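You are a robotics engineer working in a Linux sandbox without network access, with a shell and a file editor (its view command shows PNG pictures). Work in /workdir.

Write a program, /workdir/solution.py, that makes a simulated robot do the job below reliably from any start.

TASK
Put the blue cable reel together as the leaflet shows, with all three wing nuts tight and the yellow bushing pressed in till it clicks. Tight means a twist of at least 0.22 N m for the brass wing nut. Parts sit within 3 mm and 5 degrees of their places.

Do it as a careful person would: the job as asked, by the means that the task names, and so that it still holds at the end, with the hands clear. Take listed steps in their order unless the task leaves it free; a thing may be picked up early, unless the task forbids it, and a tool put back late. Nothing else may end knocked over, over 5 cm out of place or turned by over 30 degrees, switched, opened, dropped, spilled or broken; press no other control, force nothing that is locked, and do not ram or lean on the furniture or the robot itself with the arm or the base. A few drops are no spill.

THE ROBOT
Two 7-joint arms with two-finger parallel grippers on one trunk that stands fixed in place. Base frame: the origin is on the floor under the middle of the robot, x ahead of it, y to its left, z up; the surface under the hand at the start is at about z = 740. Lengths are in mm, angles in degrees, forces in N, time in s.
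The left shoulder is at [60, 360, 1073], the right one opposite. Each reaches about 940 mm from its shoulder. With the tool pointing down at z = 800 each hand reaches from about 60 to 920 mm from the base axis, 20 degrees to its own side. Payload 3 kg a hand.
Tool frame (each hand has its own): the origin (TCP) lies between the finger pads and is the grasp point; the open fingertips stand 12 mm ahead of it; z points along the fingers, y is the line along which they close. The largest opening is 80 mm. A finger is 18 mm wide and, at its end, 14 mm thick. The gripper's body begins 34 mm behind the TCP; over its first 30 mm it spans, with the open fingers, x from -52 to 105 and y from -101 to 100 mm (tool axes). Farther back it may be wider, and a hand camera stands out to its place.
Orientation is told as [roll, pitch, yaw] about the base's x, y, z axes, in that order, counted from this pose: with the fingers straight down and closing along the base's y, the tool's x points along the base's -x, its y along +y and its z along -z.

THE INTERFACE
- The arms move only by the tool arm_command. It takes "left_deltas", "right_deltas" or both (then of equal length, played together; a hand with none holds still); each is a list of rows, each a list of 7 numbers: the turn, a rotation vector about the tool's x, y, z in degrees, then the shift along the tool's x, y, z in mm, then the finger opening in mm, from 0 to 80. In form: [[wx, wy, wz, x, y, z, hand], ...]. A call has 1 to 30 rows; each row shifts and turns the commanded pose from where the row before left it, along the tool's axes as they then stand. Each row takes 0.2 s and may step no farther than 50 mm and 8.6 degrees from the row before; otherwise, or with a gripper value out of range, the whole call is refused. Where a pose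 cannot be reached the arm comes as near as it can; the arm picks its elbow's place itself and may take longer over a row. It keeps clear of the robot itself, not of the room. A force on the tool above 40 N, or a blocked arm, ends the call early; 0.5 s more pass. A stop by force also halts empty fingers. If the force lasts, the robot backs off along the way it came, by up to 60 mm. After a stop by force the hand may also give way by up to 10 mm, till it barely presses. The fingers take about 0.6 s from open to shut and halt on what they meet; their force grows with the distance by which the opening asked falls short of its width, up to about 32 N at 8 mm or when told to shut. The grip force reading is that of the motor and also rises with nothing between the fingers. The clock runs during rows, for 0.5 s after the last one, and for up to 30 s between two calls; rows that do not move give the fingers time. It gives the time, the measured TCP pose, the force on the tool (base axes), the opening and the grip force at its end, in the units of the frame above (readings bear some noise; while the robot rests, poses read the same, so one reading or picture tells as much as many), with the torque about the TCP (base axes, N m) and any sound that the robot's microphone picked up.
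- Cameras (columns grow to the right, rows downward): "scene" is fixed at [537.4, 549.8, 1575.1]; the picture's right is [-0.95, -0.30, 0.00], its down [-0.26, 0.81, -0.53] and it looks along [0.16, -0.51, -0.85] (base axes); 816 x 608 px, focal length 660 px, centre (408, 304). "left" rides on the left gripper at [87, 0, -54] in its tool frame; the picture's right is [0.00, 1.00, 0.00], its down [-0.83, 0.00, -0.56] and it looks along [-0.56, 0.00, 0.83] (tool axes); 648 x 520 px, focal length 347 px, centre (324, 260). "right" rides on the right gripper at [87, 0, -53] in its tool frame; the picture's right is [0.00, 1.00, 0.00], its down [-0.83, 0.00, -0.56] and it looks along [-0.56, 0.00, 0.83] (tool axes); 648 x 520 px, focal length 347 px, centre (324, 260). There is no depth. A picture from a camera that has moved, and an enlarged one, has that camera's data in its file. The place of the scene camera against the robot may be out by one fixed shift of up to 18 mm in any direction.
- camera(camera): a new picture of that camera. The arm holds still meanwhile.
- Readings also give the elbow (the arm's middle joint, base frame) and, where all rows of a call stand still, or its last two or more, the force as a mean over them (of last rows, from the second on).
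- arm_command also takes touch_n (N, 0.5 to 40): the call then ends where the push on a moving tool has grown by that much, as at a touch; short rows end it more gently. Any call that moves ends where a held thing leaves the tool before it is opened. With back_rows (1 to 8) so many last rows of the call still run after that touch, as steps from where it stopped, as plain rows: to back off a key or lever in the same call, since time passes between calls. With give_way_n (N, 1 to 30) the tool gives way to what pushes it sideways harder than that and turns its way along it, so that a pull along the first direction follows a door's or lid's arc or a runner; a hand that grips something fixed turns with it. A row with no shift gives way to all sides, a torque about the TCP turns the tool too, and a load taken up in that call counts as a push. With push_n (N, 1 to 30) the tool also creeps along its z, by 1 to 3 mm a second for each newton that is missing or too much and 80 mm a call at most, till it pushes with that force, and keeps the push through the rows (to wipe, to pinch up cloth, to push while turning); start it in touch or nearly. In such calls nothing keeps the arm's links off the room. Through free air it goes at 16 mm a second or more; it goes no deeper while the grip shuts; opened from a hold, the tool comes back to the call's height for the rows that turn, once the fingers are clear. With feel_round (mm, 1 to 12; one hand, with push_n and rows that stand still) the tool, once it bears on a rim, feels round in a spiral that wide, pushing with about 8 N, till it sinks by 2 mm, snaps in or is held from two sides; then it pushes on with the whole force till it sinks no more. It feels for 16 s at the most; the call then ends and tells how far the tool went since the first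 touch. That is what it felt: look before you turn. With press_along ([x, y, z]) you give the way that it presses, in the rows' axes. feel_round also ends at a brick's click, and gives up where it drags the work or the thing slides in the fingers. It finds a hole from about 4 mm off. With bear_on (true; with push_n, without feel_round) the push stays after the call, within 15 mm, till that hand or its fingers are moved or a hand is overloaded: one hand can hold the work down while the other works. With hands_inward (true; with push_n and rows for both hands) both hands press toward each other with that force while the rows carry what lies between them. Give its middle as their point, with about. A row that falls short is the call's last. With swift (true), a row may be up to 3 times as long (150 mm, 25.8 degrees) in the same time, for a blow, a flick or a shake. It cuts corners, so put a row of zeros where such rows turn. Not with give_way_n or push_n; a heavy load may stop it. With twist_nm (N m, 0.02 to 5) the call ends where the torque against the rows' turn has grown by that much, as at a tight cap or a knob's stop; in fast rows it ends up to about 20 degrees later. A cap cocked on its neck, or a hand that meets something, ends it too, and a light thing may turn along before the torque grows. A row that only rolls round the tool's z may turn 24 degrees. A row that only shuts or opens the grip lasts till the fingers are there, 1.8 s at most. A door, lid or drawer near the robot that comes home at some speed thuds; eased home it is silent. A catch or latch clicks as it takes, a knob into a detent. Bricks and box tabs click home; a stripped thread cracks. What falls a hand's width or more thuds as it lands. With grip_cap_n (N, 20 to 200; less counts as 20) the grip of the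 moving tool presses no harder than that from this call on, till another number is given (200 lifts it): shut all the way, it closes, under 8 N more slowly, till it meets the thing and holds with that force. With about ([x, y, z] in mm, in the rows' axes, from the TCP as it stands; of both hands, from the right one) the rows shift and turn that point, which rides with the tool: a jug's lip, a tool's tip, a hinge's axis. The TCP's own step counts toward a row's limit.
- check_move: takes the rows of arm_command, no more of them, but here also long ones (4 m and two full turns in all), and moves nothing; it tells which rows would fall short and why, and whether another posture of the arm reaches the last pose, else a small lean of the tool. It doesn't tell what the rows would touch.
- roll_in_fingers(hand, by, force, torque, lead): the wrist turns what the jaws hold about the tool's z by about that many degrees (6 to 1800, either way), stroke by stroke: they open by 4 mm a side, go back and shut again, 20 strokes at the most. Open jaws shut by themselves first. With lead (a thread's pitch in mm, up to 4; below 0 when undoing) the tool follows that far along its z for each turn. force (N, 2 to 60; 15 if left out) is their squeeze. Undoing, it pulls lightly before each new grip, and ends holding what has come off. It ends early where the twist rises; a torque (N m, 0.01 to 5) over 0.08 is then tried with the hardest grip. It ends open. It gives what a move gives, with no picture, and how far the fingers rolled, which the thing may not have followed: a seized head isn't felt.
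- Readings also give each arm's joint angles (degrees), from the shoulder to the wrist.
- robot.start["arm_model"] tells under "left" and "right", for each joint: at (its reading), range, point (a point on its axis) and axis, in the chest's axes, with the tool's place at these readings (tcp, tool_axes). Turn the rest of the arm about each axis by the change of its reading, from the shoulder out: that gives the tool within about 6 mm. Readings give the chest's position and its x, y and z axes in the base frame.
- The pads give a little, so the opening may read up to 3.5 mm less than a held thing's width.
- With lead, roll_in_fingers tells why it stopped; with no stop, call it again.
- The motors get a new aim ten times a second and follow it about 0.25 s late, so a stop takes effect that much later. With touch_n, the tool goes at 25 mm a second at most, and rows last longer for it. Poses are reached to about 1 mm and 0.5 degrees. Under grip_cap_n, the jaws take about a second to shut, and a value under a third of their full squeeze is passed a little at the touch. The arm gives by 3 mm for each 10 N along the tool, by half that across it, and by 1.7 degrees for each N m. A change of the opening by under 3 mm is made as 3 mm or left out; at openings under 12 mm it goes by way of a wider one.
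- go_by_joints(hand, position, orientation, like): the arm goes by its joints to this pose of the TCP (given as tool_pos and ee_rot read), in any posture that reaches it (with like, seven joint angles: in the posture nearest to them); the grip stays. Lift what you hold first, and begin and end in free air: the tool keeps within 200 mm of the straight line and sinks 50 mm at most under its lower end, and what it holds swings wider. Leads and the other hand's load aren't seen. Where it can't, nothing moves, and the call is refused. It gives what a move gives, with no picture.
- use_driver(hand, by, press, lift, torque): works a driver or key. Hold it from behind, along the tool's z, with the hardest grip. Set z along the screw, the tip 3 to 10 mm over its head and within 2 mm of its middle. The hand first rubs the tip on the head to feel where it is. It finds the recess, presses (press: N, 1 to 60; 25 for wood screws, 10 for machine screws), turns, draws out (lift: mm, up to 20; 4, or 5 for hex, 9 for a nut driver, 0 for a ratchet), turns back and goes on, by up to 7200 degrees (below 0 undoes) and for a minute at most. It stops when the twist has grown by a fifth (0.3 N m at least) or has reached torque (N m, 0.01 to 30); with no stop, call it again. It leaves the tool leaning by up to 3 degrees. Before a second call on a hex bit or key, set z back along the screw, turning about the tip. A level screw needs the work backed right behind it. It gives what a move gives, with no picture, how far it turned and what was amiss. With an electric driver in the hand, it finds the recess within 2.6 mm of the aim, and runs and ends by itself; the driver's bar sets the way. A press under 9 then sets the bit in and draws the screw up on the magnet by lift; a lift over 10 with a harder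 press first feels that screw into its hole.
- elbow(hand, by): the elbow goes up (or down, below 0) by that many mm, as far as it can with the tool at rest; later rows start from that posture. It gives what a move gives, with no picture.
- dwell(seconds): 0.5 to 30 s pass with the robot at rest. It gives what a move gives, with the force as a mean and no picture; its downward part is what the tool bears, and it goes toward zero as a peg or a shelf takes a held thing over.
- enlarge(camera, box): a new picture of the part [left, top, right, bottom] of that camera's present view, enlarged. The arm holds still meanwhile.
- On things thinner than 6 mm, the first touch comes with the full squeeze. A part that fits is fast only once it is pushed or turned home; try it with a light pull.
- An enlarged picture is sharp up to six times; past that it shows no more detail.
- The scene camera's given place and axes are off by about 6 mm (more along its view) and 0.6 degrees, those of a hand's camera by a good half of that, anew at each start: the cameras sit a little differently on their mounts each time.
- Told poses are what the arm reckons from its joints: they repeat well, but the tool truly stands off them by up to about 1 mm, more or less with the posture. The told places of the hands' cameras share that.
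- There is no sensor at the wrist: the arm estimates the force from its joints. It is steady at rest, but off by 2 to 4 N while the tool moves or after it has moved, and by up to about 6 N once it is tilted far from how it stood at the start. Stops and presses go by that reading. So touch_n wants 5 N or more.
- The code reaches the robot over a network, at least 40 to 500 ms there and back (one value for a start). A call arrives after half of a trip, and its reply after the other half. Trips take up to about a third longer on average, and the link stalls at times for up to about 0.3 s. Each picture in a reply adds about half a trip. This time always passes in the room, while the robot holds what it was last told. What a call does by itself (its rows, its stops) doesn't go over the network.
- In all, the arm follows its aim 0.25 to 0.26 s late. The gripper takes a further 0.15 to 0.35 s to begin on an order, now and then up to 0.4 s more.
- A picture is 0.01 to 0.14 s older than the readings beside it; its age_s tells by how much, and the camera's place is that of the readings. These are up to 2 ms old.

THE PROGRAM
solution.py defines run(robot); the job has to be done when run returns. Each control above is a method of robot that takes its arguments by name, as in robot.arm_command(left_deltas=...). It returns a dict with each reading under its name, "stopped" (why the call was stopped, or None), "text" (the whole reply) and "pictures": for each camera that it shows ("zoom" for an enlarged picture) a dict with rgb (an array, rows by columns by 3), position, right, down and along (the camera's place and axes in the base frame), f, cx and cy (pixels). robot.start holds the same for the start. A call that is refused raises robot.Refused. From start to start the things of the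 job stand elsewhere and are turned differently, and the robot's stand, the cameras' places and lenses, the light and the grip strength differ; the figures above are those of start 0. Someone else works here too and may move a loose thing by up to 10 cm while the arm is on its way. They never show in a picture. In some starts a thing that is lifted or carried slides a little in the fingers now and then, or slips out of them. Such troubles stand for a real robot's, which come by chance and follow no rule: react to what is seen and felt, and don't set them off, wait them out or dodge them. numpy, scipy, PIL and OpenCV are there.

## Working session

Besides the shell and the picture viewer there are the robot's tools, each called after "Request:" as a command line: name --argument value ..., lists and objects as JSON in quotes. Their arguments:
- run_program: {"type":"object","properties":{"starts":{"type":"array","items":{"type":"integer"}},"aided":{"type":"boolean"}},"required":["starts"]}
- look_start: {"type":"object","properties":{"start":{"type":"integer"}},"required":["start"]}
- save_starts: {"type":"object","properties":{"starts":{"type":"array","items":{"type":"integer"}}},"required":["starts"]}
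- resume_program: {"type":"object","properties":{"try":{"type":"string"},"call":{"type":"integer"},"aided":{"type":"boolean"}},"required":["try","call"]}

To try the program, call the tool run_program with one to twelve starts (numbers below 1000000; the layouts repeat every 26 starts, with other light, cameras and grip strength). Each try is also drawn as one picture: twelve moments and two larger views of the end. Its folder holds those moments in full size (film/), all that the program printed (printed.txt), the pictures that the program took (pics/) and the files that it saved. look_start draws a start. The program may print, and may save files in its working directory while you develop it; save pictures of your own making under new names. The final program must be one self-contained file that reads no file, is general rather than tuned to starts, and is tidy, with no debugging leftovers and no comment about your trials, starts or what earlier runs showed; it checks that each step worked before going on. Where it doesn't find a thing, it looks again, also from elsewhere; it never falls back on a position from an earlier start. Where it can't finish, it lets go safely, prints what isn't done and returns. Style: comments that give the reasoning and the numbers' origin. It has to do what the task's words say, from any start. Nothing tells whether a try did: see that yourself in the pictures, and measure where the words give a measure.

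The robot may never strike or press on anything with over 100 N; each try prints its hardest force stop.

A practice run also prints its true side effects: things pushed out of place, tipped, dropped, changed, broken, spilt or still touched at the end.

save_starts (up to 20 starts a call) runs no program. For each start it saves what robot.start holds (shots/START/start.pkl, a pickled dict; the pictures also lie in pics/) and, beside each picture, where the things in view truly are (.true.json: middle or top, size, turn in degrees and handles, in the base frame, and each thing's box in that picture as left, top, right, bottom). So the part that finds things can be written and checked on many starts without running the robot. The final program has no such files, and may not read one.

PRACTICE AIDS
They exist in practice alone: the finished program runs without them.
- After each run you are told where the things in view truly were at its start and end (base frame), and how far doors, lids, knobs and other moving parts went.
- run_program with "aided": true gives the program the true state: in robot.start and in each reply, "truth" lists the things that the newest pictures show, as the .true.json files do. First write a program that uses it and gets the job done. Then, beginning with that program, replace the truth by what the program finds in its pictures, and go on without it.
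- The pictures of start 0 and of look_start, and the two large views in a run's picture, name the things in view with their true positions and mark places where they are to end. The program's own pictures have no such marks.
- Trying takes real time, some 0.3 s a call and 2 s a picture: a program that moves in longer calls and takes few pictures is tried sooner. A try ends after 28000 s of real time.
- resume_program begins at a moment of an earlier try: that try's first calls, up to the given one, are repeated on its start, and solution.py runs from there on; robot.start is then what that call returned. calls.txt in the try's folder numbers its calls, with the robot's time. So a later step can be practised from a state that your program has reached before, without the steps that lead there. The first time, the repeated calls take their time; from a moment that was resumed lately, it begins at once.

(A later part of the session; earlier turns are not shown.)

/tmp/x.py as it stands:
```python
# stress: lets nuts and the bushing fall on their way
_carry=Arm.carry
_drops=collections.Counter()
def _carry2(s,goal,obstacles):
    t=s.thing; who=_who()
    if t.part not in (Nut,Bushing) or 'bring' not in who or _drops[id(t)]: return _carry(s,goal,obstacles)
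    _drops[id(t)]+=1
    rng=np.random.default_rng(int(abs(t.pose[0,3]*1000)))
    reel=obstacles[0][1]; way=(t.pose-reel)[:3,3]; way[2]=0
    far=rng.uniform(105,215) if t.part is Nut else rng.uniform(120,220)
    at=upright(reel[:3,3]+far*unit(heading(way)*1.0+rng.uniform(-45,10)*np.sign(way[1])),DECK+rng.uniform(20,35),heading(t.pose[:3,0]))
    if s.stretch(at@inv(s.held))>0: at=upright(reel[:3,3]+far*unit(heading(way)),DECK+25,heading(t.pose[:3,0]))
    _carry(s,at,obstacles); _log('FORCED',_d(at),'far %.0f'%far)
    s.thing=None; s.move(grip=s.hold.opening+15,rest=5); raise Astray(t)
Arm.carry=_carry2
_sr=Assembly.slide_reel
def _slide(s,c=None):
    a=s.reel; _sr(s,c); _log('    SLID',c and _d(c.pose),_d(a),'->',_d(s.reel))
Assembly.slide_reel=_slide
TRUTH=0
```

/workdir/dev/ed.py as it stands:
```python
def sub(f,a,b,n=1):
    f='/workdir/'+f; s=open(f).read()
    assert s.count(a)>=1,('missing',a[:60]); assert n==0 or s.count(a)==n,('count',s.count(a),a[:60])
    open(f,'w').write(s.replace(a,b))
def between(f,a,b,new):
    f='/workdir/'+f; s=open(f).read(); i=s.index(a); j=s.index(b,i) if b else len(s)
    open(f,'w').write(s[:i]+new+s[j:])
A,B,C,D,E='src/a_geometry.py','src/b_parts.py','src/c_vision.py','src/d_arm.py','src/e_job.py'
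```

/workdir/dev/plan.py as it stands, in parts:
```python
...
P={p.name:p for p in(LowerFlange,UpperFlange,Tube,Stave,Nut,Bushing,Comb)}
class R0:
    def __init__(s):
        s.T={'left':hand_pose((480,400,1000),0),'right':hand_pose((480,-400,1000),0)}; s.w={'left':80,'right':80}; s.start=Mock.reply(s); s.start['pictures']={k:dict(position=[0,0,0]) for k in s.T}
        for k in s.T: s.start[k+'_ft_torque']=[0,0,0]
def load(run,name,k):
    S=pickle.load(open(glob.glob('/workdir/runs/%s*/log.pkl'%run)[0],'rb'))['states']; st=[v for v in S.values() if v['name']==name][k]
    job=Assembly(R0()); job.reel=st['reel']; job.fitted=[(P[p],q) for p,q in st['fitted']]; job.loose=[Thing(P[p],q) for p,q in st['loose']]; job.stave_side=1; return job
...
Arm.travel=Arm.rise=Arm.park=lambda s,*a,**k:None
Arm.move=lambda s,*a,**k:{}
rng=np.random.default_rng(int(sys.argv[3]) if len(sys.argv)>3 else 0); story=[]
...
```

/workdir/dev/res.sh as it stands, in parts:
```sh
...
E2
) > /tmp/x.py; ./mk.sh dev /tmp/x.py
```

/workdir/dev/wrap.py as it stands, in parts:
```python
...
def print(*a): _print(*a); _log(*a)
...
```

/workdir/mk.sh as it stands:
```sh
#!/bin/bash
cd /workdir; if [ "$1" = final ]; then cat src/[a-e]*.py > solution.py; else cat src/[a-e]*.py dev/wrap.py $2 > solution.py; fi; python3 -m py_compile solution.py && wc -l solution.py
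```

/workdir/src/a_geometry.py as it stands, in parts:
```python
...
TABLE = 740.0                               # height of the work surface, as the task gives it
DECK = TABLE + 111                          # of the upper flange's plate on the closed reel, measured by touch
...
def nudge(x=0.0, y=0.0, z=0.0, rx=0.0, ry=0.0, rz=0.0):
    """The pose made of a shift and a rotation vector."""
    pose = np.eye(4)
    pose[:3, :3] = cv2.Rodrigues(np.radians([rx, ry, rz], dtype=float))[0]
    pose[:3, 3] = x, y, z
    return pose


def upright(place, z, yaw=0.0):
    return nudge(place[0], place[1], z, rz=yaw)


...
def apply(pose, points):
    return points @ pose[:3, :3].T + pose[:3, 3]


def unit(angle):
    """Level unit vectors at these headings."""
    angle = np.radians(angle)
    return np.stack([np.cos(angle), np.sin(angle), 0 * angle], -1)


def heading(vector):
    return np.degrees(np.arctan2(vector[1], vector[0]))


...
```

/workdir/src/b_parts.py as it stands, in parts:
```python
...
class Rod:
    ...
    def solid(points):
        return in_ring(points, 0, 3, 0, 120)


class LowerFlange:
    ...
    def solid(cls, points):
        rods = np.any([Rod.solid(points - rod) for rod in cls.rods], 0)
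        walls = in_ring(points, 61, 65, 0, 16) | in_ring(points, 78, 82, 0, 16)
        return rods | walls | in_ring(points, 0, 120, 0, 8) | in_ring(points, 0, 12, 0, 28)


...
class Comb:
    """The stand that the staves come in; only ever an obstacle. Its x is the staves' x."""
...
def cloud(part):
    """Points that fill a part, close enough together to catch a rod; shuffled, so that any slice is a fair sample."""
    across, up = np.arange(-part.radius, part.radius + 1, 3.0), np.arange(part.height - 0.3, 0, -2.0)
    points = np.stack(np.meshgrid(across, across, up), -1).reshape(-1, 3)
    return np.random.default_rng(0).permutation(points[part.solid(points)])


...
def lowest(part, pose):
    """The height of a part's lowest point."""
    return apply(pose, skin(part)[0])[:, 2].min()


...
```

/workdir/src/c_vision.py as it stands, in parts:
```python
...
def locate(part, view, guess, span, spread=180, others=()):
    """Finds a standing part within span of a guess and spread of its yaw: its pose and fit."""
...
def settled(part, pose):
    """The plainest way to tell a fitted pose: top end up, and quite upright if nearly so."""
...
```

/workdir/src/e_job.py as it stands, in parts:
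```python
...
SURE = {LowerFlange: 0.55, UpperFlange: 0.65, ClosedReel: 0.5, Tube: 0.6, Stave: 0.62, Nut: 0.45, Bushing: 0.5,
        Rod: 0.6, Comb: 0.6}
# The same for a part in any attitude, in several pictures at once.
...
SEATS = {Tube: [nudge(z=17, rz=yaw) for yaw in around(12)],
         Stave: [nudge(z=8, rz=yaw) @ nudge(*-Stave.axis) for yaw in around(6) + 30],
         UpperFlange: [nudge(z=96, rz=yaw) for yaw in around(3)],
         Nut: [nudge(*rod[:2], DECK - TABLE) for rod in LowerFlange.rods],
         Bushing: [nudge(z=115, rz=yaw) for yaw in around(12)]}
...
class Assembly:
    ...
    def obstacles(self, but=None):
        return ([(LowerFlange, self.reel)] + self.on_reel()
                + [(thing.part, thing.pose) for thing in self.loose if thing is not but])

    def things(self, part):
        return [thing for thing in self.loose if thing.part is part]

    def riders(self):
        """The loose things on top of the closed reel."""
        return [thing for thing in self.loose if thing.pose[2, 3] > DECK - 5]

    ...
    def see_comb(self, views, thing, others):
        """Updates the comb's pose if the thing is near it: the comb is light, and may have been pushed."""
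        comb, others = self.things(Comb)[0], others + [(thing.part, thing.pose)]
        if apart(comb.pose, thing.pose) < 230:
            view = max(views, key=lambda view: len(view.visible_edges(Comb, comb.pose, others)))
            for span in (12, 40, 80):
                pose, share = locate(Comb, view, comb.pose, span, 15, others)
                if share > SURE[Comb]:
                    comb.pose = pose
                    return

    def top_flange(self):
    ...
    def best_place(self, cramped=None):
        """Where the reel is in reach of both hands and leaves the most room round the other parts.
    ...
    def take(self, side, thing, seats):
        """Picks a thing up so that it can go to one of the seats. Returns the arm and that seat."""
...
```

```bash
cd /workdir; python3 - <<'E'
exec(open('dev/ed.py').read())
sub(E,'''            for span in (12, 40, 80):
                pose, share = locate(Comb, view, comb.pose, span, 15, others)
                if share > SURE[Comb]:
                    comb.pose = pose
                    return
''','''            pose, share = max((locate(Comb, view, comb.pose, span, 15, others) for span in (12, 40, 80)),
                              key=lambda result: result[1])
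            if share > SURE[Comb]:
                comb.pose = pose
''')
sub(E,'Comb: 0.6}','Comb: 0.65}')
E
cat > dev/plan2.py <<'E'
exec(open('/workdir/dev/plan.py').read().split("part=P[sys.argv[1]]")[0])
def slide(s,c=None):
    old=s.reel; riders=[(t,inv(s.reel)@t.pose) for t in s.riders()]; s.reel=nudge(*(s.best_place(c)-s.reel)[:3,3])@s.reel
    for t,p in riders: t.pose=s.reel@p
    story.append('S(%d,%d)'%tuple(s.reel[:2,3]))
Assembly.slide_reel=slide
def set_down(s,arm,pose):
    t=arm.thing; arm.thing=None; floor=DECK if pose[2,3]>DECK-9 else TABLE
    if pose[2,2]>.7: pose=upright(pose[:3,3],floor,heading(pose[:3,0]))
    else: pose=nudge(z=floor-lowest(t.part,pose))@pose
    t.pose=settled(t.part,pose); story.append('>%s%s(%d,%d)'%('up' if t.pose[2,2]>.9 else 'lie','D'*(floor==DECK),*t.pose[:2,3]))
Assembly.set_down=set_down
if sys.argv[1]=='160':
    job=load('060_start160','stuck',0); t=job.things(Tube)[0]; print(t.pose[:3,3],job.reel[:3,3])
    try: job.take(1,t,SEATS[Tube]); r='ok'
    except Stuck: r='STUCK'
    print(r,story); sys.exit()
for i in range(int(sys.argv[2])):
    run='060_start%d'%rng.choice([137,138,139,140,141,142,156,157,158,159,161]); job=load(run,'fit_upper_flange',0)
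    t=max(job.things(Nut),key=lambda t:t.pose[1,3]); kind=rng.choice(['up','side','wing','wing'])
    A={'up':np.eye(4),'side':nudge(rx=119),'wing':nudge(rx=90)@nudge(rz=rng.choice([-20,20]))}[kind]; obs=job.obstacles(t)
    while 1:
        c=job.reel[:3,3]+rng.uniform(135,280)*unit(rng.uniform(50,140)); T=nudge(*c[:2],0)@nudge(rz=rng.uniform(0,360))@A
        on=job.things(Comb)[0]; on=Comb.solid(apply(inv(on.pose),np.array([*c[:2],TABLE+4])))
        T=nudge(z=TABLE+8*on-lowest(Nut,T))@T
        if c[0]>550 and not any(p.solid(apply(inv(q),apply(T,cloud(Nut)))).any() for p,q in obs): break
    t.pose=T; story.clear(); t0=time.time()
    seat=SEATS[Nut][int(np.argmax([(job.reel@s)[1,3] for s in SEATS[Nut]]))]; seat=seat@nudge(rz=11-heading(job.reel[:3,0]))
    try: job.take(1,t,[seat,seat@nudge(rz=180)]); r='ok'
    except Stuck as e: r='STUCK'
    print(r,run[9:],kind,'COMB'*int(on),c[:2].round(),*story,'%.0fs'%(time.time()-t0),flush=True)
E
(timeout 500 python3 dev/plan2.py 160 0 > /tmp/a.txt 2>&1; timeout 400 python3 dev/plan2.py nut 14 1 >> /tmp/a.txt 2>&1) & timeout 550 python3 dev/plan2.py nut 16 2; wait; cat /tmp/a.txt
```

```text
Traceback (most recent call last):
  File "/workdir/dev/plan2.py", line 14, in <module>
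    job=load('060_start160','stuck',0); t=job.things(Tube)[0]; print(t.pose[:3,3],job.reel[:3,3])
  File "<string>", line 10, in load
  File "<string>", line 1323, in __init__
  File "<string>", line 920, in __init__
  File "<string>", line 931, in note
KeyError: 'left_joint angles'
Traceback (most recent call last):
  File "/workdir/dev/plan2.py", line 19, in <module>
    run='060_start%d'%rng.choice([137,138,139,140,141,142,156,157,158,159,161]); job=load(run,'fit_upper_flange',0)
                                                                                     ~~~~^^^^^^^^^^^^^^^^^^^^^^^^^^
  File "<string>", line 10, in load
  File "<string>", line 1323, in __init__
  File "<string>", line 920, in __init__
  File "<string>", line 931, in note
KeyError: 'left_joint angles'Traceback (most recent call last):
  File "/workdir/dev/plan2.py", line 19, in <module>
    run='060_start%d'%rng.choice([137,138,139,140,141,142,156,157,158,159,161]); job=load(run,'fit_upper_flange',0)
                                                                                     ~~~~^^^^^^^^^^^^^^^^^^^^^^^^^^
  File "<string>", line 10, in load
  File "<string>", line 1323, in __init__
  File "<string>", line 920, in __init__
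  File "<string>", line 931, in note
KeyError: 'left_joint angles'
```

```bash
cd /workdir; sed -i "s/for k in s.T: s.start\[k+'_ft_torque'\]=\[0,0,0\]/for k in s.T: s.start[k+'_ft_torque']=[0,0,0]; s.start[k+'_joint angles']=[0]*7/" dev/plan.py; sed -i 's/^Arm.move=lambda/Arm.downward=lambda s:[0,0,1]\nArm.move=lambda/' dev/plan.py
(timeout 200 python3 dev/plan2.py 160 0 > /tmp/a.txt 2>&1; timeout 350 python3 dev/plan2.py nut 14 1 >> /tmp/a.txt 2>&1) & timeout 550 python3 dev/plan2.py nut 16 2; wait; cat /tmp/a.txt
```

```text
ok 159 side COMB [800. 228.] drag(700,177) S(682,-54) g33/6 >upD(662,44) g13/0 18s
ok 140 wing  [663. 207.] drag(638,214) g32/0 >upD(632,44) g13/0 11s
ok 158 side  [641. 192.] S(694,-36) g33/6 >upD(674,62) S(700,-6) g13/0 6s
ok 157 wing  [774. 206.] S(700,-18) drag(622,211) g32/20 >upD(627,43) S(700,30) g13/0 11s
ok 156 wing  [626. 189.] S(694,-36) g32/0 >upD(675,60) g13/0 4s
ok 159 side  [601. 133.] S(694,-84) g33/6 >upD(616,-22) S(694,-30) g13/0 6s
ok 142 wing  [694. 194.] S(670,-12) drag(720,188) S(670,-12) g32/0 >upD(593,49) g13/0 12s
ok 157 side  [571. 181.] S(718,0) g33/7 >upD(640,61) S(700,30) g13/0 5s
ok 137 wing  [749. 232.] drag(715,228) S(706,-18) g32/20 >upD(633,43) g13/0 10s
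ok 142 up  [805. 121.] S(670,-12) g13/0 >up(587,240) g13/0 3s
ok 156 side  [596. 194.] S(706,-18) drag(635,201) g33/6 >upD(686,80) g13/0 13s
ok 159 side  [770. 153.] S(676,-66) g33/6 >upD(598,-4) S(694,-30) g13/0 5s
ok 138 up COMB [836. 235.] g13/0 0s
ok 137 wing  [690. 224.] S(706,-12) g32/0 >upD(633,52) g13/0 4s
ok 159 wing COMB [683. 230.] S(712,-5) g32/20 >upD(639,55) g13/0 3s
ok 156 wing  [663. 232.] g32/20 >upD(630,62) g13/0 1s
[747. 208. 755.] [714.  -6. 740.]
ok ['drag(682,208)', 'g31/21', '>up(615,375)', 'g31/0']
ok 142 wing  [605. 110.] S(724,-12) drag(613,223) g32/20 >upD(651,49) g13/0 11s
ok 161 wing  [641. 129.] S(742,-84) g32/20 >upD(669,-22) S(712,-6) g13/0 2s
ok 158 side  [696. 183.] S(694,-48) g33/15 >lie(612,217) g33/6 >upD(674,50) S(700,-6) g13/0 11s
ok 158 side  [745. 162.] S(694,-48) drag(687,211) g33/6 >upD(674,50) S(700,-6) g13/0 13s
ok 137 side  [680. 274.] g33/6 >upD(691,97) g13/0 4s
ok 142 side  [651. 240.] drag(597,282) g33/6 >upD(696,98) g13/0 13s
ok 141 up  [825. 172.] g13/0 0s
ok 142 wing  [779. 213.] S(706,-12) drag(738,194) S(670,-12) g32/0 >upD(651,84) g13/0 13s
ok 156 wing COMB [813. 219.] g32/0 >upD(685,97) g13/0 7s
ok 142 up  [804. 138.] S(670,-12) g32/0 >upD(653,81) g13/0 3s
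ok 157 wing COMB [753. 226.] S(712,-6) g32/20 >upD(695,87) S(700,30) g13/0 3s
ok 159 wing  [567. 202.] g32/0 >upD(687,102) g13/0 3s
ok 142 up  [583. 157.] g13/0 0s
ok 157 wing  [650. 159.] S(736,-60) g32/0 >upD(717,36) S(700,30) g13/0 4s
```

```bash
cd /workdir; python3 - <<'E'
s=open('/tmp/x.py').read()
s=s.replace("if t.part not in (Nut,Bushing) or 'bring' not in who or _drops[id(t)]:","if t.part is not Nut or 'bring' not in who or _drops[id(t)]>=1+(s.side=='left'):")
s=s.replace("rng.uniform(105,215)","rng.uniform(85,220)")
open('/workdir/dev/x_drop.py','w').write(s)
E
./mk.sh dev dev/x_drop.py; awk 'length>120{print FILENAME": "FNR}' src/*.py
```

```text
2256 solution.py
```

Request:
run_program --starts '[162,163,164,165,166,167,168,182,183,184,185,186]' --aided true

```text
start 162: the program ran to its end; ended at 1155 s after 550 calls; force stops 0; side effects: rl nut2 on the floor; picture: runs/061_start162/film.png
truly, at the start (base frame, mm): lower reel flange middle [752.0, 43.0, 801.0], turned -90.0 degrees; barrel stave middle [724.0, 334.0, 795.0], turned -82.0 degrees; barrel stave middle [786.0, 344.0, 795.0], turned -82.0 degrees; barrel stave middle [848.0, 353.0, 795.0], turned -82.0 degrees; barrel stave middle [739.0, 232.0, 795.0], turned -82.0 degrees; barrel stave middle [801.0, 241.0, 795.0], turned -82.0 degrees; barrel stave middle [864.0, 250.0, 795.0], turned -82.0 degrees; axle tube middle [581.0, 97.0, 785.0], turned -104.0 degrees; upper reel flange middle [803.0, -218.0, 755.0], turned -91.0 degrees; axle bushing middle [617.0, -121.0, 751.0], turned -118.0 degrees; brass wing nut middle [660.0, 294.0, 749.0], turned -96.0 degrees; brass wing nut middle [626.0, 392.0, 749.0], turned -68.0 degrees; brass wing nut middle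 [587.0, -227.0, 749.0], turned -60.0 degrees; stave comb middle [795.0, 293.0, 752.0], turned -82.0 degrees
truly, at the end (base frame, mm): lower reel flange middle [681.0, 49.0, 801.0], turned -92.0 degrees; barrel stave middle [646.0, -8.0, 795.0], turned 149.0 degrees; barrel stave middle [613.0, 51.0, 795.0], turned 89.0 degrees; barrel stave middle [748.0, 47.0, 795.0], turned -91.0 degrees; barrel stave middle [713.0, -10.0, 795.0], turned -151.0 degrees; axle tube middle [681.0, 49.0, 802.0], turned -107.0 degrees; upper reel flange middle [681.0, 50.0, 851.0], turned -92.0 degrees; axle bushing middle [616.0, -122.0, 751.0], turned -118.0 degrees; brass wing nut middle [660.0, 294.0, 749.0], turned -96.0 degrees; brass wing nut middle [626.0, 392.0, 749.0], turned -68.0 degrees; stave comb middle [795.0, 293.0, 752.0], turned -82.0 degrees
DROP 244 bring<start_nut [ 601.8 -137.6  901.1]
astray 244 fit_nut the wing nut goes astray
DROP 245 free_hands<recover [ 601.3 -136.8  929.4]
stuck 311 recover lost the wing nut
stuck 388 recover lost the wing nut
stuck 465 recover lost the wing nut
stuck 548 recover lost the wing nut
Stopped: lost the wing nut. Not fitted: wing nut, wing nut, wing nut, bushing.

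start 163: the program ran to its end; ended at 1602 s after 714 calls; force stops 0; side effects: none; picture: runs/061_start163/film.png
truly, at the start (base frame, mm): lower reel flange middle [747.0, 7.0, 801.0], turned -86.0 degrees; barrel stave middle [734.0, 346.0, 795.0], turned -60.0 degrees; barrel stave middle [789.0, 377.0, 795.0], turned -60.0 degrees; barrel stave middle [844.0, 409.0, 795.0], turned -60.0 degrees; barrel stave middle [786.0, 256.0, 795.0], turned -60.0 degrees; barrel stave middle [841.0, 287.0, 795.0], turned -60.0 degrees; barrel stave middle [895.0, 318.0, 795.0], turned -60.0 degrees; axle tube middle [631.0, 178.0, 785.0], turned -69.0 degrees; upper reel flange middle [790.0, -327.0, 755.0], turned -88.0 degrees; axle bushing middle [617.0, -209.0, 751.0], turned -93.0 degrees; brass wing nut middle [580.0, 312.0, 749.0], turned -87.0 degrees; brass wing nut middle [586.0, 241.0, 749.0], turned -75.0 degrees; brass wing nut middle [585.0, -271.0, 749.0], turned -87.0 degrees
truly, at the end (base frame, mm): lower reel flange middle [692.0, -27.0, 801.0], turned -91.0 degrees; barrel stave middle [726.0, -85.0, 795.0], turned -150.0 degrees; barrel stave middle [625.0, -27.0, 795.0], turned 90.0 degrees; barrel stave middle [658.0, -85.0, 795.0], turned 150.0 degrees; axle tube middle [693.0, -27.0, 802.0], turned -101.0 degrees; upper reel flange middle [693.0, -26.0, 851.0], turned -90.0 degrees; axle bushing middle [693.0, -26.0, 866.0], turned -100.0 degrees; brass wing nut middle [740.0, 0.0, 860.0], turned -147.0 degrees; brass wing nut middle [646.0, 1.0, 860.0], turned -79.0 degrees; brass wing nut middle [692.0, -81.0, 860.0], turned -141.0 degrees; stave comb middle [816.0, 333.0, 752.0], turned -60.0 degrees
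DROP 243 bring<start_nut [ 681.8 -191.3  899.9]
astray 243 fit_nut the wing nut goes astray
DROP 336 bring<start_nut [749.2 130.  898.4]
astray 336 fit_nut the wing nut goes astray
astray 409 fit_nut the wing nut goes astray
DROP 433 bring<start_nut [696.7 173.4 892.3]
astray 433 fit_nut the wing nut goes astray
DROP 524 bring<start_nut [746.8 112.1 893.4]
astray 524 fit_nut the wing nut goes astray
astray 603 fit_nut the wing nut goes astray
The reel is together.

start 164: the program ran to its end; ended at 1718 s after 832 calls; force stops 0; side effects: none; picture: runs/061_start164/film.png
truly, at the start (base frame, mm): lower reel flange middle [728.0, 27.0, 801.0], turned -81.0 degrees; barrel stave middle [710.0, 368.0, 795.0], turned -81.0 degrees; barrel stave middle [773.0, 377.0, 795.0], turned -81.0 degrees; barrel stave middle [835.0, 386.0, 795.0], turned -81.0 degrees; barrel stave middle [726.0, 265.0, 795.0], turned -81.0 degrees; barrel stave middle [788.0, 274.0, 795.0], turned -81.0 degrees; barrel stave middle [850.0, 284.0, 795.0], turned -81.0 degrees; axle tube middle [626.0, 206.0, 785.0], turned -92.0 degrees; upper reel flange middle [801.0, -282.0, 755.0], turned -80.0 degrees; axle bushing middle [622.0, -195.0, 751.0], turned -105.0 degrees; brass wing nut middle [634.0, 291.0, 749.0], turned -109.0 degrees; brass wing nut middle [632.0, 371.0, 749.0], turned -77.0 degrees; brass wing nut middle [615.0, -267.0, 749.0], turned -59.0 degrees; stave comb middle [782.0, 326.0, 752.0], turned -81.0 degrees
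truly, at the end (base frame, mm): lower reel flange middle [707.0, -18.0, 801.0], turned -92.0 degrees; barrel stave middle [671.0, -75.0, 795.0], turned 149.0 degrees; barrel stave middle [640.0, -16.0, 795.0], turned 89.0 degrees; barrel stave middle [742.0, 40.0, 795.0], turned -31.0 degrees; barrel stave middle [739.0, -77.0, 795.0], turned -151.0 degrees; axle tube middle [708.0, -19.0, 802.0], turned -125.0 degrees; upper reel flange middle [707.0, -17.0, 851.0], turned -92.0 degrees; brass wing nut middle [755.0, 7.0, 860.0], turned 31.0 degrees; brass wing nut middle [662.0, 11.0, 860.0], turned -146.0 degrees; brass wing nut middle [705.0, -72.0, 860.0], turned 174.0 degrees; stave comb middle [782.0, 326.0, 752.0], turned -81.0 degrees
DROP 241 bring<start_nut [ 627.8 -141.8  893.2]
astray 241 fit_nut the wing nut goes astray
DROP 389 bring<start_nut [672.7 247.9 894.8]
astray 389 fit_nut the wing nut goes astray
DROP 450 bring<start_nut [587.5  89.4 898.3]
astray 450 fit_nut the wing nut goes astray
DROP 591 bring<start_nut [703.6 140.1 893.6]
astray 591 fit_nut the wing nut goes astray
DROP 670 bring<start_nut [670.5 135.9 890.8]
astray 670 fit_nut the wing nut goes astray
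DROP 709 carry<set_down [617.  209.3 771.1]
astray 709 fit_nut the wing nut goes astray
The reel is together.

start 165: the program ran to its end; ended at 1407 s after 627 calls; force stops 0; side effects: none; picture: runs/061_start165/film.png
truly, at the start (base frame, mm): lower reel flange middle [739.0, 19.0, 801.0], turned -79.0 degrees; barrel stave middle [754.0, 396.0, 795.0], turned -110.0 degrees; barrel stave middle [813.0, 374.0, 795.0], turned -110.0 degrees; barrel stave middle [872.0, 353.0, 795.0], turned -110.0 degrees; barrel stave middle [718.0, 298.0, 795.0], turned -110.0 degrees; barrel stave middle [777.0, 277.0, 795.0], turned -110.0 degrees; barrel stave middle [836.0, 255.0, 795.0], turned -110.0 degrees; axle tube middle [632.0, 200.0, 785.0], turned -104.0 degrees; upper reel flange middle [801.0, -316.0, 755.0], turned -70.0 degrees; axle bushing middle [587.0, -186.0, 751.0], turned -93.0 degrees; brass wing nut middle [570.0, 207.0, 749.0], turned -81.0 degrees; brass wing nut middle [566.0, 357.0, 749.0], turned -113.0 degrees; brass wing nut middle [607.0, -275.0, 749.0], turned -119.0 degrees; stave comb middle [796.0, 325.0, 752.0], turned -110.0 degrees
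truly, at the end (base frame, mm): lower reel flange middle [669.0, -59.0, 801.0], turned -92.0 degrees; barrel stave middle [634.0, -117.0, 795.0], turned 149.0 degrees; barrel stave middle [602.0, -58.0, 795.0], turned 89.0 degrees; barrel stave middle [702.0, -118.0, 795.0], turned -151.0 degrees; axle tube middle [669.0, -59.0, 802.0], turned -135.0 degrees; upper reel flange middle [670.0, -61.0, 851.0], turned -92.0 degrees; axle bushing middle [587.0, -186.0, 751.0], turned -93.0 degrees; brass wing nut middle [566.0, 357.0, 749.0], turned -113.0 degrees; brass wing nut middle [667.0, -113.0, 860.0], turned -147.0 degrees; stave comb middle [796.0, 325.0, 752.0], turned -110.0 degrees
DROP 241 bring<start_nut [ 641.5 -148.4  897.4]
astray 241 fit_nut the wing nut goes astray
DROP 389 bring<start_nut [661.3 140.2 890.3]
astray 389 fit_nut the wing nut goes astray
astray 439 fit_nut the wing nut goes astray
stuck 577 fit_nut no way to grip the wing nut
stuck 593 fit_nut no way to grip the wing nut
stuck 609 fit_nut no way to grip the wing nut
stuck 625 fit_nut no way to grip the wing nut
Stopped: no way to grip the wing nut. Not fitted: wing nut, wing nut, bushing.

start 166: the program ran to its end; ended at 1375 s after 547 calls; force stops 0; side effects: none; picture: runs/061_start166/film.png
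truly, at the start (base frame, mm): lower reel flange middle [709.0, -21.0, 801.0], turned -89.0 degrees; barrel stave middle [722.0, 313.0, 795.0], turned -92.0 degrees; barrel stave middle [785.0, 311.0, 795.0], turned -92.0 degrees; barrel stave middle [848.0, 309.0, 795.0], turned -92.0 degrees; barrel stave middle [719.0, 209.0, 795.0], turned -92.0 degrees; barrel stave middle [782.0, 207.0, 795.0], turned -92.0 degrees; barrel stave middle [845.0, 205.0, 795.0], turned -92.0 degrees; axle tube middle [619.0, 165.0, 785.0], turned -96.0 degrees; upper reel flange middle [789.0, -318.0, 755.0], turned -93.0 degrees; axle bushing middle [603.0, -197.0, 751.0], turned -90.0 degrees; brass wing nut middle [593.0, 293.0, 749.0], turned -86.0 degrees; brass wing nut middle [654.0, 297.0, 749.0], turned -62.0 degrees; brass wing nut middle [581.0, -272.0, 749.0], turned -91.0 degrees; stave comb middle [785.0, 259.0, 752.0], turned -92.0 degrees
truly, at the end (base frame, mm): lower reel flange middle [705.0, -19.0, 801.0], turned -92.0 degrees; barrel stave middle [670.0, -76.0, 795.0], turned 149.0 degrees; barrel stave middle [638.0, -18.0, 795.0], turned 89.0 degrees; barrel stave middle [673.0, 40.0, 795.0], turned 30.0 degrees; barrel stave middle [740.0, 38.0, 795.0], turned -31.0 degrees; barrel stave middle [737.0, -78.0, 795.0], turned -151.0 degrees; axle tube middle [705.0, -19.0, 802.0], turned -128.0 degrees; upper reel flange middle [706.0, -18.0, 851.0], turned -92.0 degrees; axle bushing middle [581.0, -217.0, 751.0], turned -107.0 degrees; brass wing nut middle [593.0, 293.0, 749.0], turned -86.0 degrees; brass wing nut middle [654.0, 297.0, 749.0], turned -62.0 degrees; brass wing nut middle [608.0, -186.0, 749.0], turned 100.0 degrees; stave comb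 middle [785.0, 259.0, 752.0], turned -92.0 degrees
DROP 229 bring<start_nut [ 648.9 -133.1  892. ]
astray 229 fit_nut the wing nut goes astray
stuck 312 recover lost the wing nut
stuck 386 recover lost the wing nut
stuck 471 recover lost the wing nut
stuck 545 recover lost the wing nut
Stopped: lost the wing nut. Not fitted: wing nut, wing nut, wing nut, bushing.

start 167: the program ran to its end; ended at 1401 s after 668 calls; force stops 0; side effects: none; picture: runs/061_start167/film.png
truly, at the start (base frame, mm): lower reel flange middle [751.0, 31.0, 801.0], turned -90.0 degrees; barrel stave middle [725.0, 339.0, 795.0], turned -76.0 degrees; barrel stave middle [786.0, 354.0, 795.0], turned -76.0 degrees; barrel stave middle [848.0, 369.0, 795.0], turned -76.0 degrees; barrel stave middle [751.0, 238.0, 795.0], turned -76.0 degrees; barrel stave middle [812.0, 253.0, 795.0], turned -76.0 degrees; barrel stave middle [873.0, 268.0, 795.0], turned -76.0 degrees; axle tube middle [628.0, 188.0, 785.0], turned -68.0 degrees; upper reel flange middle [806.0, -347.0, 755.0], turned -107.0 degrees; axle bushing middle [576.0, -205.0, 751.0], turned -89.0 degrees; brass wing nut middle [581.0, 245.0, 749.0], turned -122.0 degrees; brass wing nut middle [612.0, 386.0, 749.0], turned -89.0 degrees; brass wing nut middle [622.0, -289.0, 749.0], turned -83.0 degrees; stave comb middle [800.0, 304.0, 752.0], turned -76.0 degrees
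truly, at the end (base frame, mm): lower reel flange middle [687.0, -43.0, 801.0], turned -89.0 degrees; barrel stave middle [654.0, -101.0, 795.0], turned 151.0 degrees; barrel stave middle [620.0, -44.0, 795.0], turned 92.0 degrees; barrel stave middle [722.0, -100.0, 795.0], turned -148.0 degrees; axle tube middle [687.0, -43.0, 802.0], turned -69.0 degrees; upper reel flange middle [687.0, -42.0, 851.0], turned -90.0 degrees; axle bushing middle [687.0, -42.0, 866.0], turned -98.0 degrees; brass wing nut middle [733.0, -15.0, 860.0], turned -134.0 degrees; brass wing nut middle [640.0, -16.0, 860.0], turned -160.0 degrees; brass wing nut middle [687.0, -97.0, 860.0], turned -132.0 degrees; stave comb middle [800.0, 304.0, 752.0], turned -76.0 degrees
DROP 242 bring<start_nut [ 717.  -193.1  899.1]
astray 242 fit_nut the wing nut goes astray
astray 339 fit_nut the wing nut goes astray
DROP 363 bring<start_nut [746.4 139.1 891.6]
astray 363 fit_nut the wing nut goes astray
astray 505 fit_nut the wing nut goes astray
astray 529 fit_nut the wing nut goes astray
The reel is together.

start 168: the program ran to its end; ended at 2964 s after 1024 calls; force stops 0; side effects: none; picture: runs/061_start168/film.png
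truly, at the start (base frame, mm): lower reel flange middle [730.0, 21.0, 801.0], turned -103.0 degrees; barrel stave middle [686.0, 389.0, 795.0], turned -91.0 degrees; barrel stave middle [749.0, 388.0, 795.0], turned -91.0 degrees; barrel stave middle [812.0, 387.0, 795.0], turned -91.0 degrees; barrel stave middle [684.0, 285.0, 795.0], turned -91.0 degrees; barrel stave middle [747.0, 284.0, 795.0], turned -91.0 degrees; barrel stave middle [810.0, 283.0, 795.0], turned -91.0 degrees; axle tube middle [596.0, 228.0, 785.0], turned -102.0 degrees; upper reel flange middle [762.0, -345.0, 755.0], turned -91.0 degrees; axle bushing middle [707.0, -168.0, 751.0], turned -87.0 degrees; brass wing nut middle [668.0, 198.0, 749.0], turned -98.0 degrees; brass wing nut middle [568.0, 309.0, 749.0], turned -99.0 degrees; brass wing nut middle [573.0, -266.0, 749.0], turned -74.0 degrees; stave comb middle [749.0, 336.0, 752.0], turned -91.0 degrees
truly, at the end (base frame, mm): lower reel flange middle [669.0, -24.0, 801.0], turned -91.0 degrees; barrel stave middle [635.0, -82.0, 795.0], turned 150.0 degrees; barrel stave middle [602.0, -24.0, 795.0], turned 90.0 degrees; barrel stave middle [703.0, 34.0, 795.0], turned -30.0 degrees; barrel stave middle [736.0, -25.0, 795.0], turned -90.0 degrees; barrel stave middle [702.0, -83.0, 795.0], turned -150.0 degrees; axle tube middle [669.0, -24.0, 802.0], turned -102.0 degrees; upper reel flange middle [670.0, -24.0, 851.0], turned -91.0 degrees; axle bushing middle [707.0, -168.0, 751.0], turned -87.0 degrees; brass wing nut middle [716.0, 2.0, 860.0], turned -141.0 degrees; brass wing nut middle [677.0, 136.0, 746.0], turned 30.0 degrees; brass wing nut middle [668.0, -78.0, 860.0], turned -131.0 degrees; stave comb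 middle [749.0, 336.0, 752.0], turned -91.0 degrees
DROP 241 bring<start_nut [ 647.6 -175.5  890.1]
astray 241 fit_nut the wing nut goes astray
DROP 337 bring<start_nut [681.6 205.9 901.7]
astray 337 fit_nut the wing nut goes astray
DROP 361 bring<start_nut [797.9 176.8 888.4]
astray 361 fit_nut the wing nut goes astray
DROP 448 bring<start_nut [639.8 121.1 889. ]
astray 448 fit_nut the wing nut goes astray
astray 490 fit_nut the wing nut goes astray
stuck 626 fit_nut no way to grip the wing nut
stuck 755 fit_nut no way to grip the wing nut
stuck 881 fit_nut no way to grip the wing nut
stuck 1022 fit_nut no way to grip the wing nut
Stopped: no way to grip the wing nut. Not fitted: wing nut, bushing.

start 182: the program ran to its end; ended at 1364 s after 656 calls; force stops 0; side effects: none; picture: runs/061_start182/film.png
truly, at the start (base frame, mm): lower reel flange middle [765.0, 8.0, 801.0], turned -101.0 degrees; barrel stave middle [699.0, 344.0, 795.0], turned -73.0 degrees; barrel stave middle [759.0, 362.0, 795.0], turned -73.0 degrees; barrel stave middle [819.0, 380.0, 795.0], turned -73.0 degrees; barrel stave middle [729.0, 244.0, 795.0], turned -73.0 degrees; barrel stave middle [789.0, 262.0, 795.0], turned -73.0 degrees; barrel stave middle [849.0, 281.0, 795.0], turned -73.0 degrees; axle tube middle [620.0, 215.0, 785.0], turned -95.0 degrees; upper reel flange middle [829.0, -283.0, 755.0], turned -84.0 degrees; axle bushing middle [652.0, -250.0, 751.0], turned -75.0 degrees; brass wing nut middle [578.0, 243.0, 749.0], turned -91.0 degrees; brass wing nut middle [566.0, 371.0, 749.0], turned -105.0 degrees; brass wing nut middle [647.0, -346.0, 749.0], turned -108.0 degrees; stave comb middle [775.0, 312.0, 752.0], turned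 -73.0 degrees
truly, at the end (base frame, mm): lower reel flange middle [688.0, -42.0, 801.0], turned -90.0 degrees; barrel stave middle [654.0, -100.0, 795.0], turned 151.0 degrees; barrel stave middle [621.0, -42.0, 795.0], turned 90.0 degrees; barrel stave middle [654.0, 17.0, 795.0], turned 31.0 degrees; barrel stave middle [721.0, 17.0, 795.0], turned -29.0 degrees; barrel stave middle [722.0, -99.0, 795.0], turned -150.0 degrees; axle tube middle [689.0, -42.0, 802.0], turned -95.0 degrees; upper reel flange middle [687.0, -40.0, 851.0], turned -90.0 degrees; axle bushing middle [688.0, -40.0, 866.0], turned -75.0 degrees; brass wing nut middle [641.0, -14.0, 860.0], turned -103.0 degrees; brass wing nut middle [735.0, -15.0, 860.0], turned -146.0 degrees; brass wing nut middle [688.0, -96.0, 860.0], turned -134.0 degrees; stave comb middle [775.0, 312.0, 752.0], turned -73.0 degrees
DROP 241 bring<start_nut [ 750.2 -146.7  900.1]
astray 241 fit_nut the wing nut goes astray
DROP 373 bring<start_nut [704.2 200.9 890. ]
astray 373 fit_nut the wing nut goes astray
DROP 434 bring<start_nut [768.8 162.3 889.2]
astray 434 fit_nut the wing nut goes astray
astray 530 fit_nut the wing nut goes astray
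astray 554 fit_nut the wing nut goes astray
The reel is together.

start 183: the program ran to its end; ended at 2097 s after 916 calls; force stops 0; side effects: none; picture: runs/061_start183/film.png
truly, at the start (base frame, mm): lower reel flange middle [788.0, 23.0, 801.0], turned -102.0 degrees; barrel stave middle [721.0, 380.0, 795.0], turned -90.0 degrees; barrel stave middle [784.0, 380.0, 795.0], turned -90.0 degrees; barrel stave middle [847.0, 381.0, 795.0], turned -90.0 degrees; barrel stave middle [721.0, 276.0, 795.0], turned -90.0 degrees; barrel stave middle [784.0, 276.0, 795.0], turned -90.0 degrees; barrel stave middle [847.0, 277.0, 795.0], turned -90.0 degrees; axle tube middle [586.0, 104.0, 785.0], turned -72.0 degrees; upper reel flange middle [820.0, -292.0, 755.0], turned -90.0 degrees; axle bushing middle [654.0, -192.0, 751.0], turned -116.0 degrees; brass wing nut middle [568.0, 273.0, 749.0], turned -126.0 degrees; brass wing nut middle [590.0, 345.0, 749.0], turned -87.0 degrees; brass wing nut middle [556.0, -160.0, 749.0], turned -87.0 degrees; stave comb middle [785.0, 328.0, 752.0], turned -90.0 degrees
truly, at the end (base frame, mm): lower reel flange middle [699.0, -22.0, 801.0], turned -91.0 degrees; barrel stave middle [664.0, -80.0, 795.0], turned 149.0 degrees; barrel stave middle [632.0, -22.0, 795.0], turned 89.0 degrees; barrel stave middle [732.0, -81.0, 795.0], turned -151.0 degrees; axle tube middle [699.0, -22.0, 802.0], turned -73.0 degrees; upper reel flange middle [700.0, -23.0, 851.0], turned -92.0 degrees; axle bushing middle [654.0, -192.0, 751.0], turned -116.0 degrees; brass wing nut middle [746.0, 4.0, 860.0], turned -145.0 degrees; brass wing nut middle [697.0, -76.0, 860.0], turned 174.0 degrees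; stave comb middle [785.0, 329.0, 752.0], turned -90.0 degrees
astray 290 fit_nut the wing nut goes astray
DROP 391 bring<start_nut [620.3 182.8 891.4]
astray 391 fit_nut the wing nut goes astray
DROP 470 bring<start_nut [702.3 213.8 890.1]
astray 470 fit_nut the wing nut goes astray
astray 597 fit_nut the wing nut goes astray
DROP 621 bring<start_nut [657.9 100.2 886.8]
astray 621 fit_nut the wing nut goes astray
stuck 696 recover lost the wing nut
stuck 765 recover lost the wing nut
stuck 834 recover lost the wing nut
stuck 914 recover lost the wing nut
Stopped: lost the wing nut. Not fitted: wing nut, bushing.

start 184: the program ran to its end; ended at 1274 s after 631 calls; force stops 0; side effects: none; picture: runs/061_start184/film.png
truly, at the start (base frame, mm): lower reel flange middle [725.0, 18.0, 801.0], turned -98.0 degrees; barrel stave middle [733.0, 374.0, 795.0], turned -70.0 degrees; barrel stave middle [792.0, 396.0, 795.0], turned -70.0 degrees; barrel stave middle [851.0, 418.0, 795.0], turned -70.0 degrees; barrel stave middle [770.0, 276.0, 795.0], turned -70.0 degrees; barrel stave middle [829.0, 298.0, 795.0], turned -70.0 degrees; barrel stave middle [888.0, 320.0, 795.0], turned -70.0 degrees; axle tube middle [642.0, 225.0, 785.0], turned -107.0 degrees; upper reel flange middle [824.0, -306.0, 755.0], turned -80.0 degrees; axle bushing middle [600.0, -175.0, 751.0], turned -75.0 degrees; brass wing nut middle [653.0, 289.0, 749.0], turned -73.0 degrees; brass wing nut middle [599.0, 307.0, 749.0], turned -105.0 degrees; brass wing nut middle [644.0, -234.0, 749.0], turned -109.0 degrees; stave comb middle [812.0, 347.0, 752.0], turned -70.0 degrees
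truly, at the end (base frame, mm): lower reel flange middle [713.0, -5.0, 801.0], turned -92.0 degrees; barrel stave middle [678.0, -63.0, 795.0], turned 148.0 degrees; barrel stave middle [745.0, -65.0, 795.0], turned -152.0 degrees; axle tube middle [713.0, -6.0, 802.0], turned -110.0 degrees; upper reel flange middle [714.0, -6.0, 851.0], turned -93.0 degrees; axle bushing middle [714.0, -6.0, 866.0], turned -49.0 degrees; brass wing nut middle [761.0, 20.0, 860.0], turned -146.0 degrees; brass wing nut middle [668.0, 23.0, 860.0], turned -146.0 degrees; brass wing nut middle [711.0, -59.0, 860.0], turned -144.0 degrees; stave comb middle [812.0, 348.0, 752.0], turned -69.0 degrees
astray 241 fit_nut the wing nut goes astray
astray 333 fit_nut the wing nut goes astray
DROP 357 bring<start_nut [696.4 150.4 890.2]
astray 357 fit_nut the wing nut goes astray
DROP 498 bring<start_nut [705.2 196.7 892. ]
astray 498 fit_nut the wing nut goes astray
DROP 521 carry<bring [785.7 160.9 857.6]
astray 521 fit_nut the wing nut goes astray
The reel is together.

start 185: the program ran to its end; ended at 1537 s after 814 calls; force stops 0; side effects: none; picture: runs/061_start185/film.png
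truly, at the start (base frame, mm): lower reel flange middle [710.0, 9.0, 801.0], turned -108.0 degrees; barrel stave middle [732.0, 370.0, 795.0], turned -107.0 degrees; barrel stave middle [793.0, 352.0, 795.0], turned -107.0 degrees; barrel stave middle [853.0, 333.0, 795.0], turned -107.0 degrees; barrel stave middle [702.0, 271.0, 795.0], turned -107.0 degrees; barrel stave middle [762.0, 252.0, 795.0], turned -107.0 degrees; barrel stave middle [823.0, 234.0, 795.0], turned -107.0 degrees; axle tube middle [601.0, 231.0, 785.0], turned -94.0 degrees; upper reel flange middle [812.0, -316.0, 755.0], turned -83.0 degrees; axle bushing middle [576.0, -190.0, 751.0], turned -76.0 degrees; brass wing nut middle [567.0, 290.0, 749.0], turned -72.0 degrees; brass wing nut middle [593.0, 365.0, 749.0], turned -80.0 degrees; brass wing nut middle [609.0, -319.0, 749.0], turned -129.0 degrees
truly, at the end (base frame, mm): lower reel flange middle [691.0, -31.0, 801.0], turned -149.0 degrees; barrel stave middle [724.0, 28.0, 795.0], turned -28.0 degrees; barrel stave middle [624.0, -32.0, 795.0], turned 91.0 degrees; barrel stave middle [658.0, 27.0, 795.0], turned 30.0 degrees; barrel stave middle [659.0, -90.0, 795.0], turned 151.0 degrees; barrel stave middle [725.0, -89.0, 795.0], turned -149.0 degrees; upper reel flange middle [692.0, -30.0, 851.0], turned -149.0 degrees; axle bushing middle [692.0, -30.0, 866.0], turned -74.0 degrees; brass wing nut middle [691.0, 23.0, 860.0], turned -160.0 degrees; brass wing nut middle [738.0, -57.0, 860.0], turned -147.0 degrees; brass wing nut middle [645.0, -59.0, 860.0], turned 159.0 degrees; stave comb middle [779.0, 302.0, 752.0], turned -107.0 degrees
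DROP 264 bring<start_nut [ 685.4 -190.7  894.2]
astray 264 fit_nut the wing nut goes astray
DROP 287 carry<bring [ 692.5 -146.7  845.4]
astray 287 fit_nut the wing nut goes astray
astray 344 fit_nut the wing nut goes astray
DROP 433 bring<start_nut [625.  208.1 898.9]
astray 433 fit_nut the wing nut goes astray
DROP 470 carry<set_down [632.3 210.  771.8]
astray 470 fit_nut the wing nut goes astray
DROP 494 bring<start_nut [733.5 139.6 892.7]
astray 494 fit_nut the wing nut goes astray
DROP 640 bring<start_nut [791.4 129.5 892.6]
astray 640 fit_nut the wing nut goes astray
The reel is together.

start 186: the program ran to its end; ended at 2237 s after 947 calls; force stops 0; side effects: none; picture: runs/061_start186/film.png
truly, at the start (base frame, mm): lower reel flange middle [724.0, 18.0, 801.0], turned -106.0 degrees; barrel stave middle [723.0, 373.0, 795.0], turned -88.0 degrees; barrel stave middle [786.0, 376.0, 795.0], turned -88.0 degrees; barrel stave middle [849.0, 378.0, 795.0], turned -88.0 degrees; barrel stave middle [728.0, 269.0, 795.0], turned -88.0 degrees; barrel stave middle [791.0, 272.0, 795.0], turned -88.0 degrees; barrel stave middle [854.0, 274.0, 795.0], turned -88.0 degrees; axle tube middle [596.0, 207.0, 785.0], turned -86.0 degrees; upper reel flange middle [783.0, -286.0, 755.0], turned -89.0 degrees; axle bushing middle [594.0, -177.0, 751.0], turned -65.0 degrees; brass wing nut middle [645.0, 218.0, 749.0], turned -120.0 degrees; brass wing nut middle [638.0, 282.0, 749.0], turned -72.0 degrees; brass wing nut middle [622.0, -308.0, 749.0], turned -111.0 degrees
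truly, at the end (base frame, mm): lower reel flange middle [717.0, 2.0, 801.0], turned -90.0 degrees; barrel stave middle [683.0, -56.0, 795.0], turned 150.0 degrees; barrel stave middle [650.0, 2.0, 795.0], turned 90.0 degrees; barrel stave middle [684.0, 60.0, 795.0], turned 30.0 degrees; barrel stave middle [750.0, 61.0, 795.0], turned -29.0 degrees; barrel stave middle [751.0, -56.0, 795.0], turned -150.0 degrees; axle tube middle [717.0, 2.0, 802.0], turned -87.0 degrees; upper reel flange middle [718.0, 1.0, 851.0], turned -91.0 degrees; axle bushing middle [718.0, 1.0, 866.0], turned -54.0 degrees; brass wing nut middle [670.0, 29.0, 860.0], turned 105.0 degrees; brass wing nut middle [764.0, 28.0, 860.0], turned -147.0 degrees; brass wing nut middle [717.0, -52.0, 860.0], turned -163.0 degrees; stave comb middle [790.0, 324.0, 752.0], turned -88.0 degrees
DROP 192 carry<bring [808.1 235.3 870.5]
astray 192 fit_stave the stave goes astray
DROP 260 carry<set_down [666.6 459.8 821. ]
astray 260 fit_stave the stave goes astray
astray 356 fit_nut the wing nut goes astray
DROP 380 bring<start_nut [ 721.2 -180.5  888.9]
astray 380 fit_nut the wing nut goes astray
DROP 537 bring<start_nut [755.9 174.2 900.8]
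astray 537 fit_nut the wing nut goes astray
astray 616 fit_nut the wing nut goes astray
astray 655 fit_nut the wing nut goes astray
DROP 743 bring<start_nut [697.8 126.2 889.4]
astray 743 fit_nut the wing nut goes astray
DROP 767 bring<start_nut [761.7  67.  899.4]
astray 767 fit_nut the wing nut goes astray
The reel is together.
```

```bash
cd /workdir; ls; wc -l src/*.py; cat mk.sh; awk 'length>120' src/*.py | head; ls runs 2>/dev/null | tail -15
```

```text
__pycache__
dev
lay.py
mk.sh
old
pics
runs
shots
solution.py
src
start0
   109 src/a_geometry.py
   330 src/b_parts.py
   421 src/c_vision.py
   254 src/d_arm.py
  1001 src/e_job.py
  2115 total
#!/bin/bash
cd /workdir; if [ "$1" = final ]; then cat src/[a-e]*.py > solution.py; else cat src/[a-e]*.py dev/wrap.py $2 > solution.py; fi; python3 -m py_compile solution.py && wc -l solution.py
060_start159
060_start160
060_start161
061_start162
061_start163
061_start164
061_start165
061_start166
061_start167
061_start168
061_start182
061_start183
061_start184
061_start185
061_start186
```

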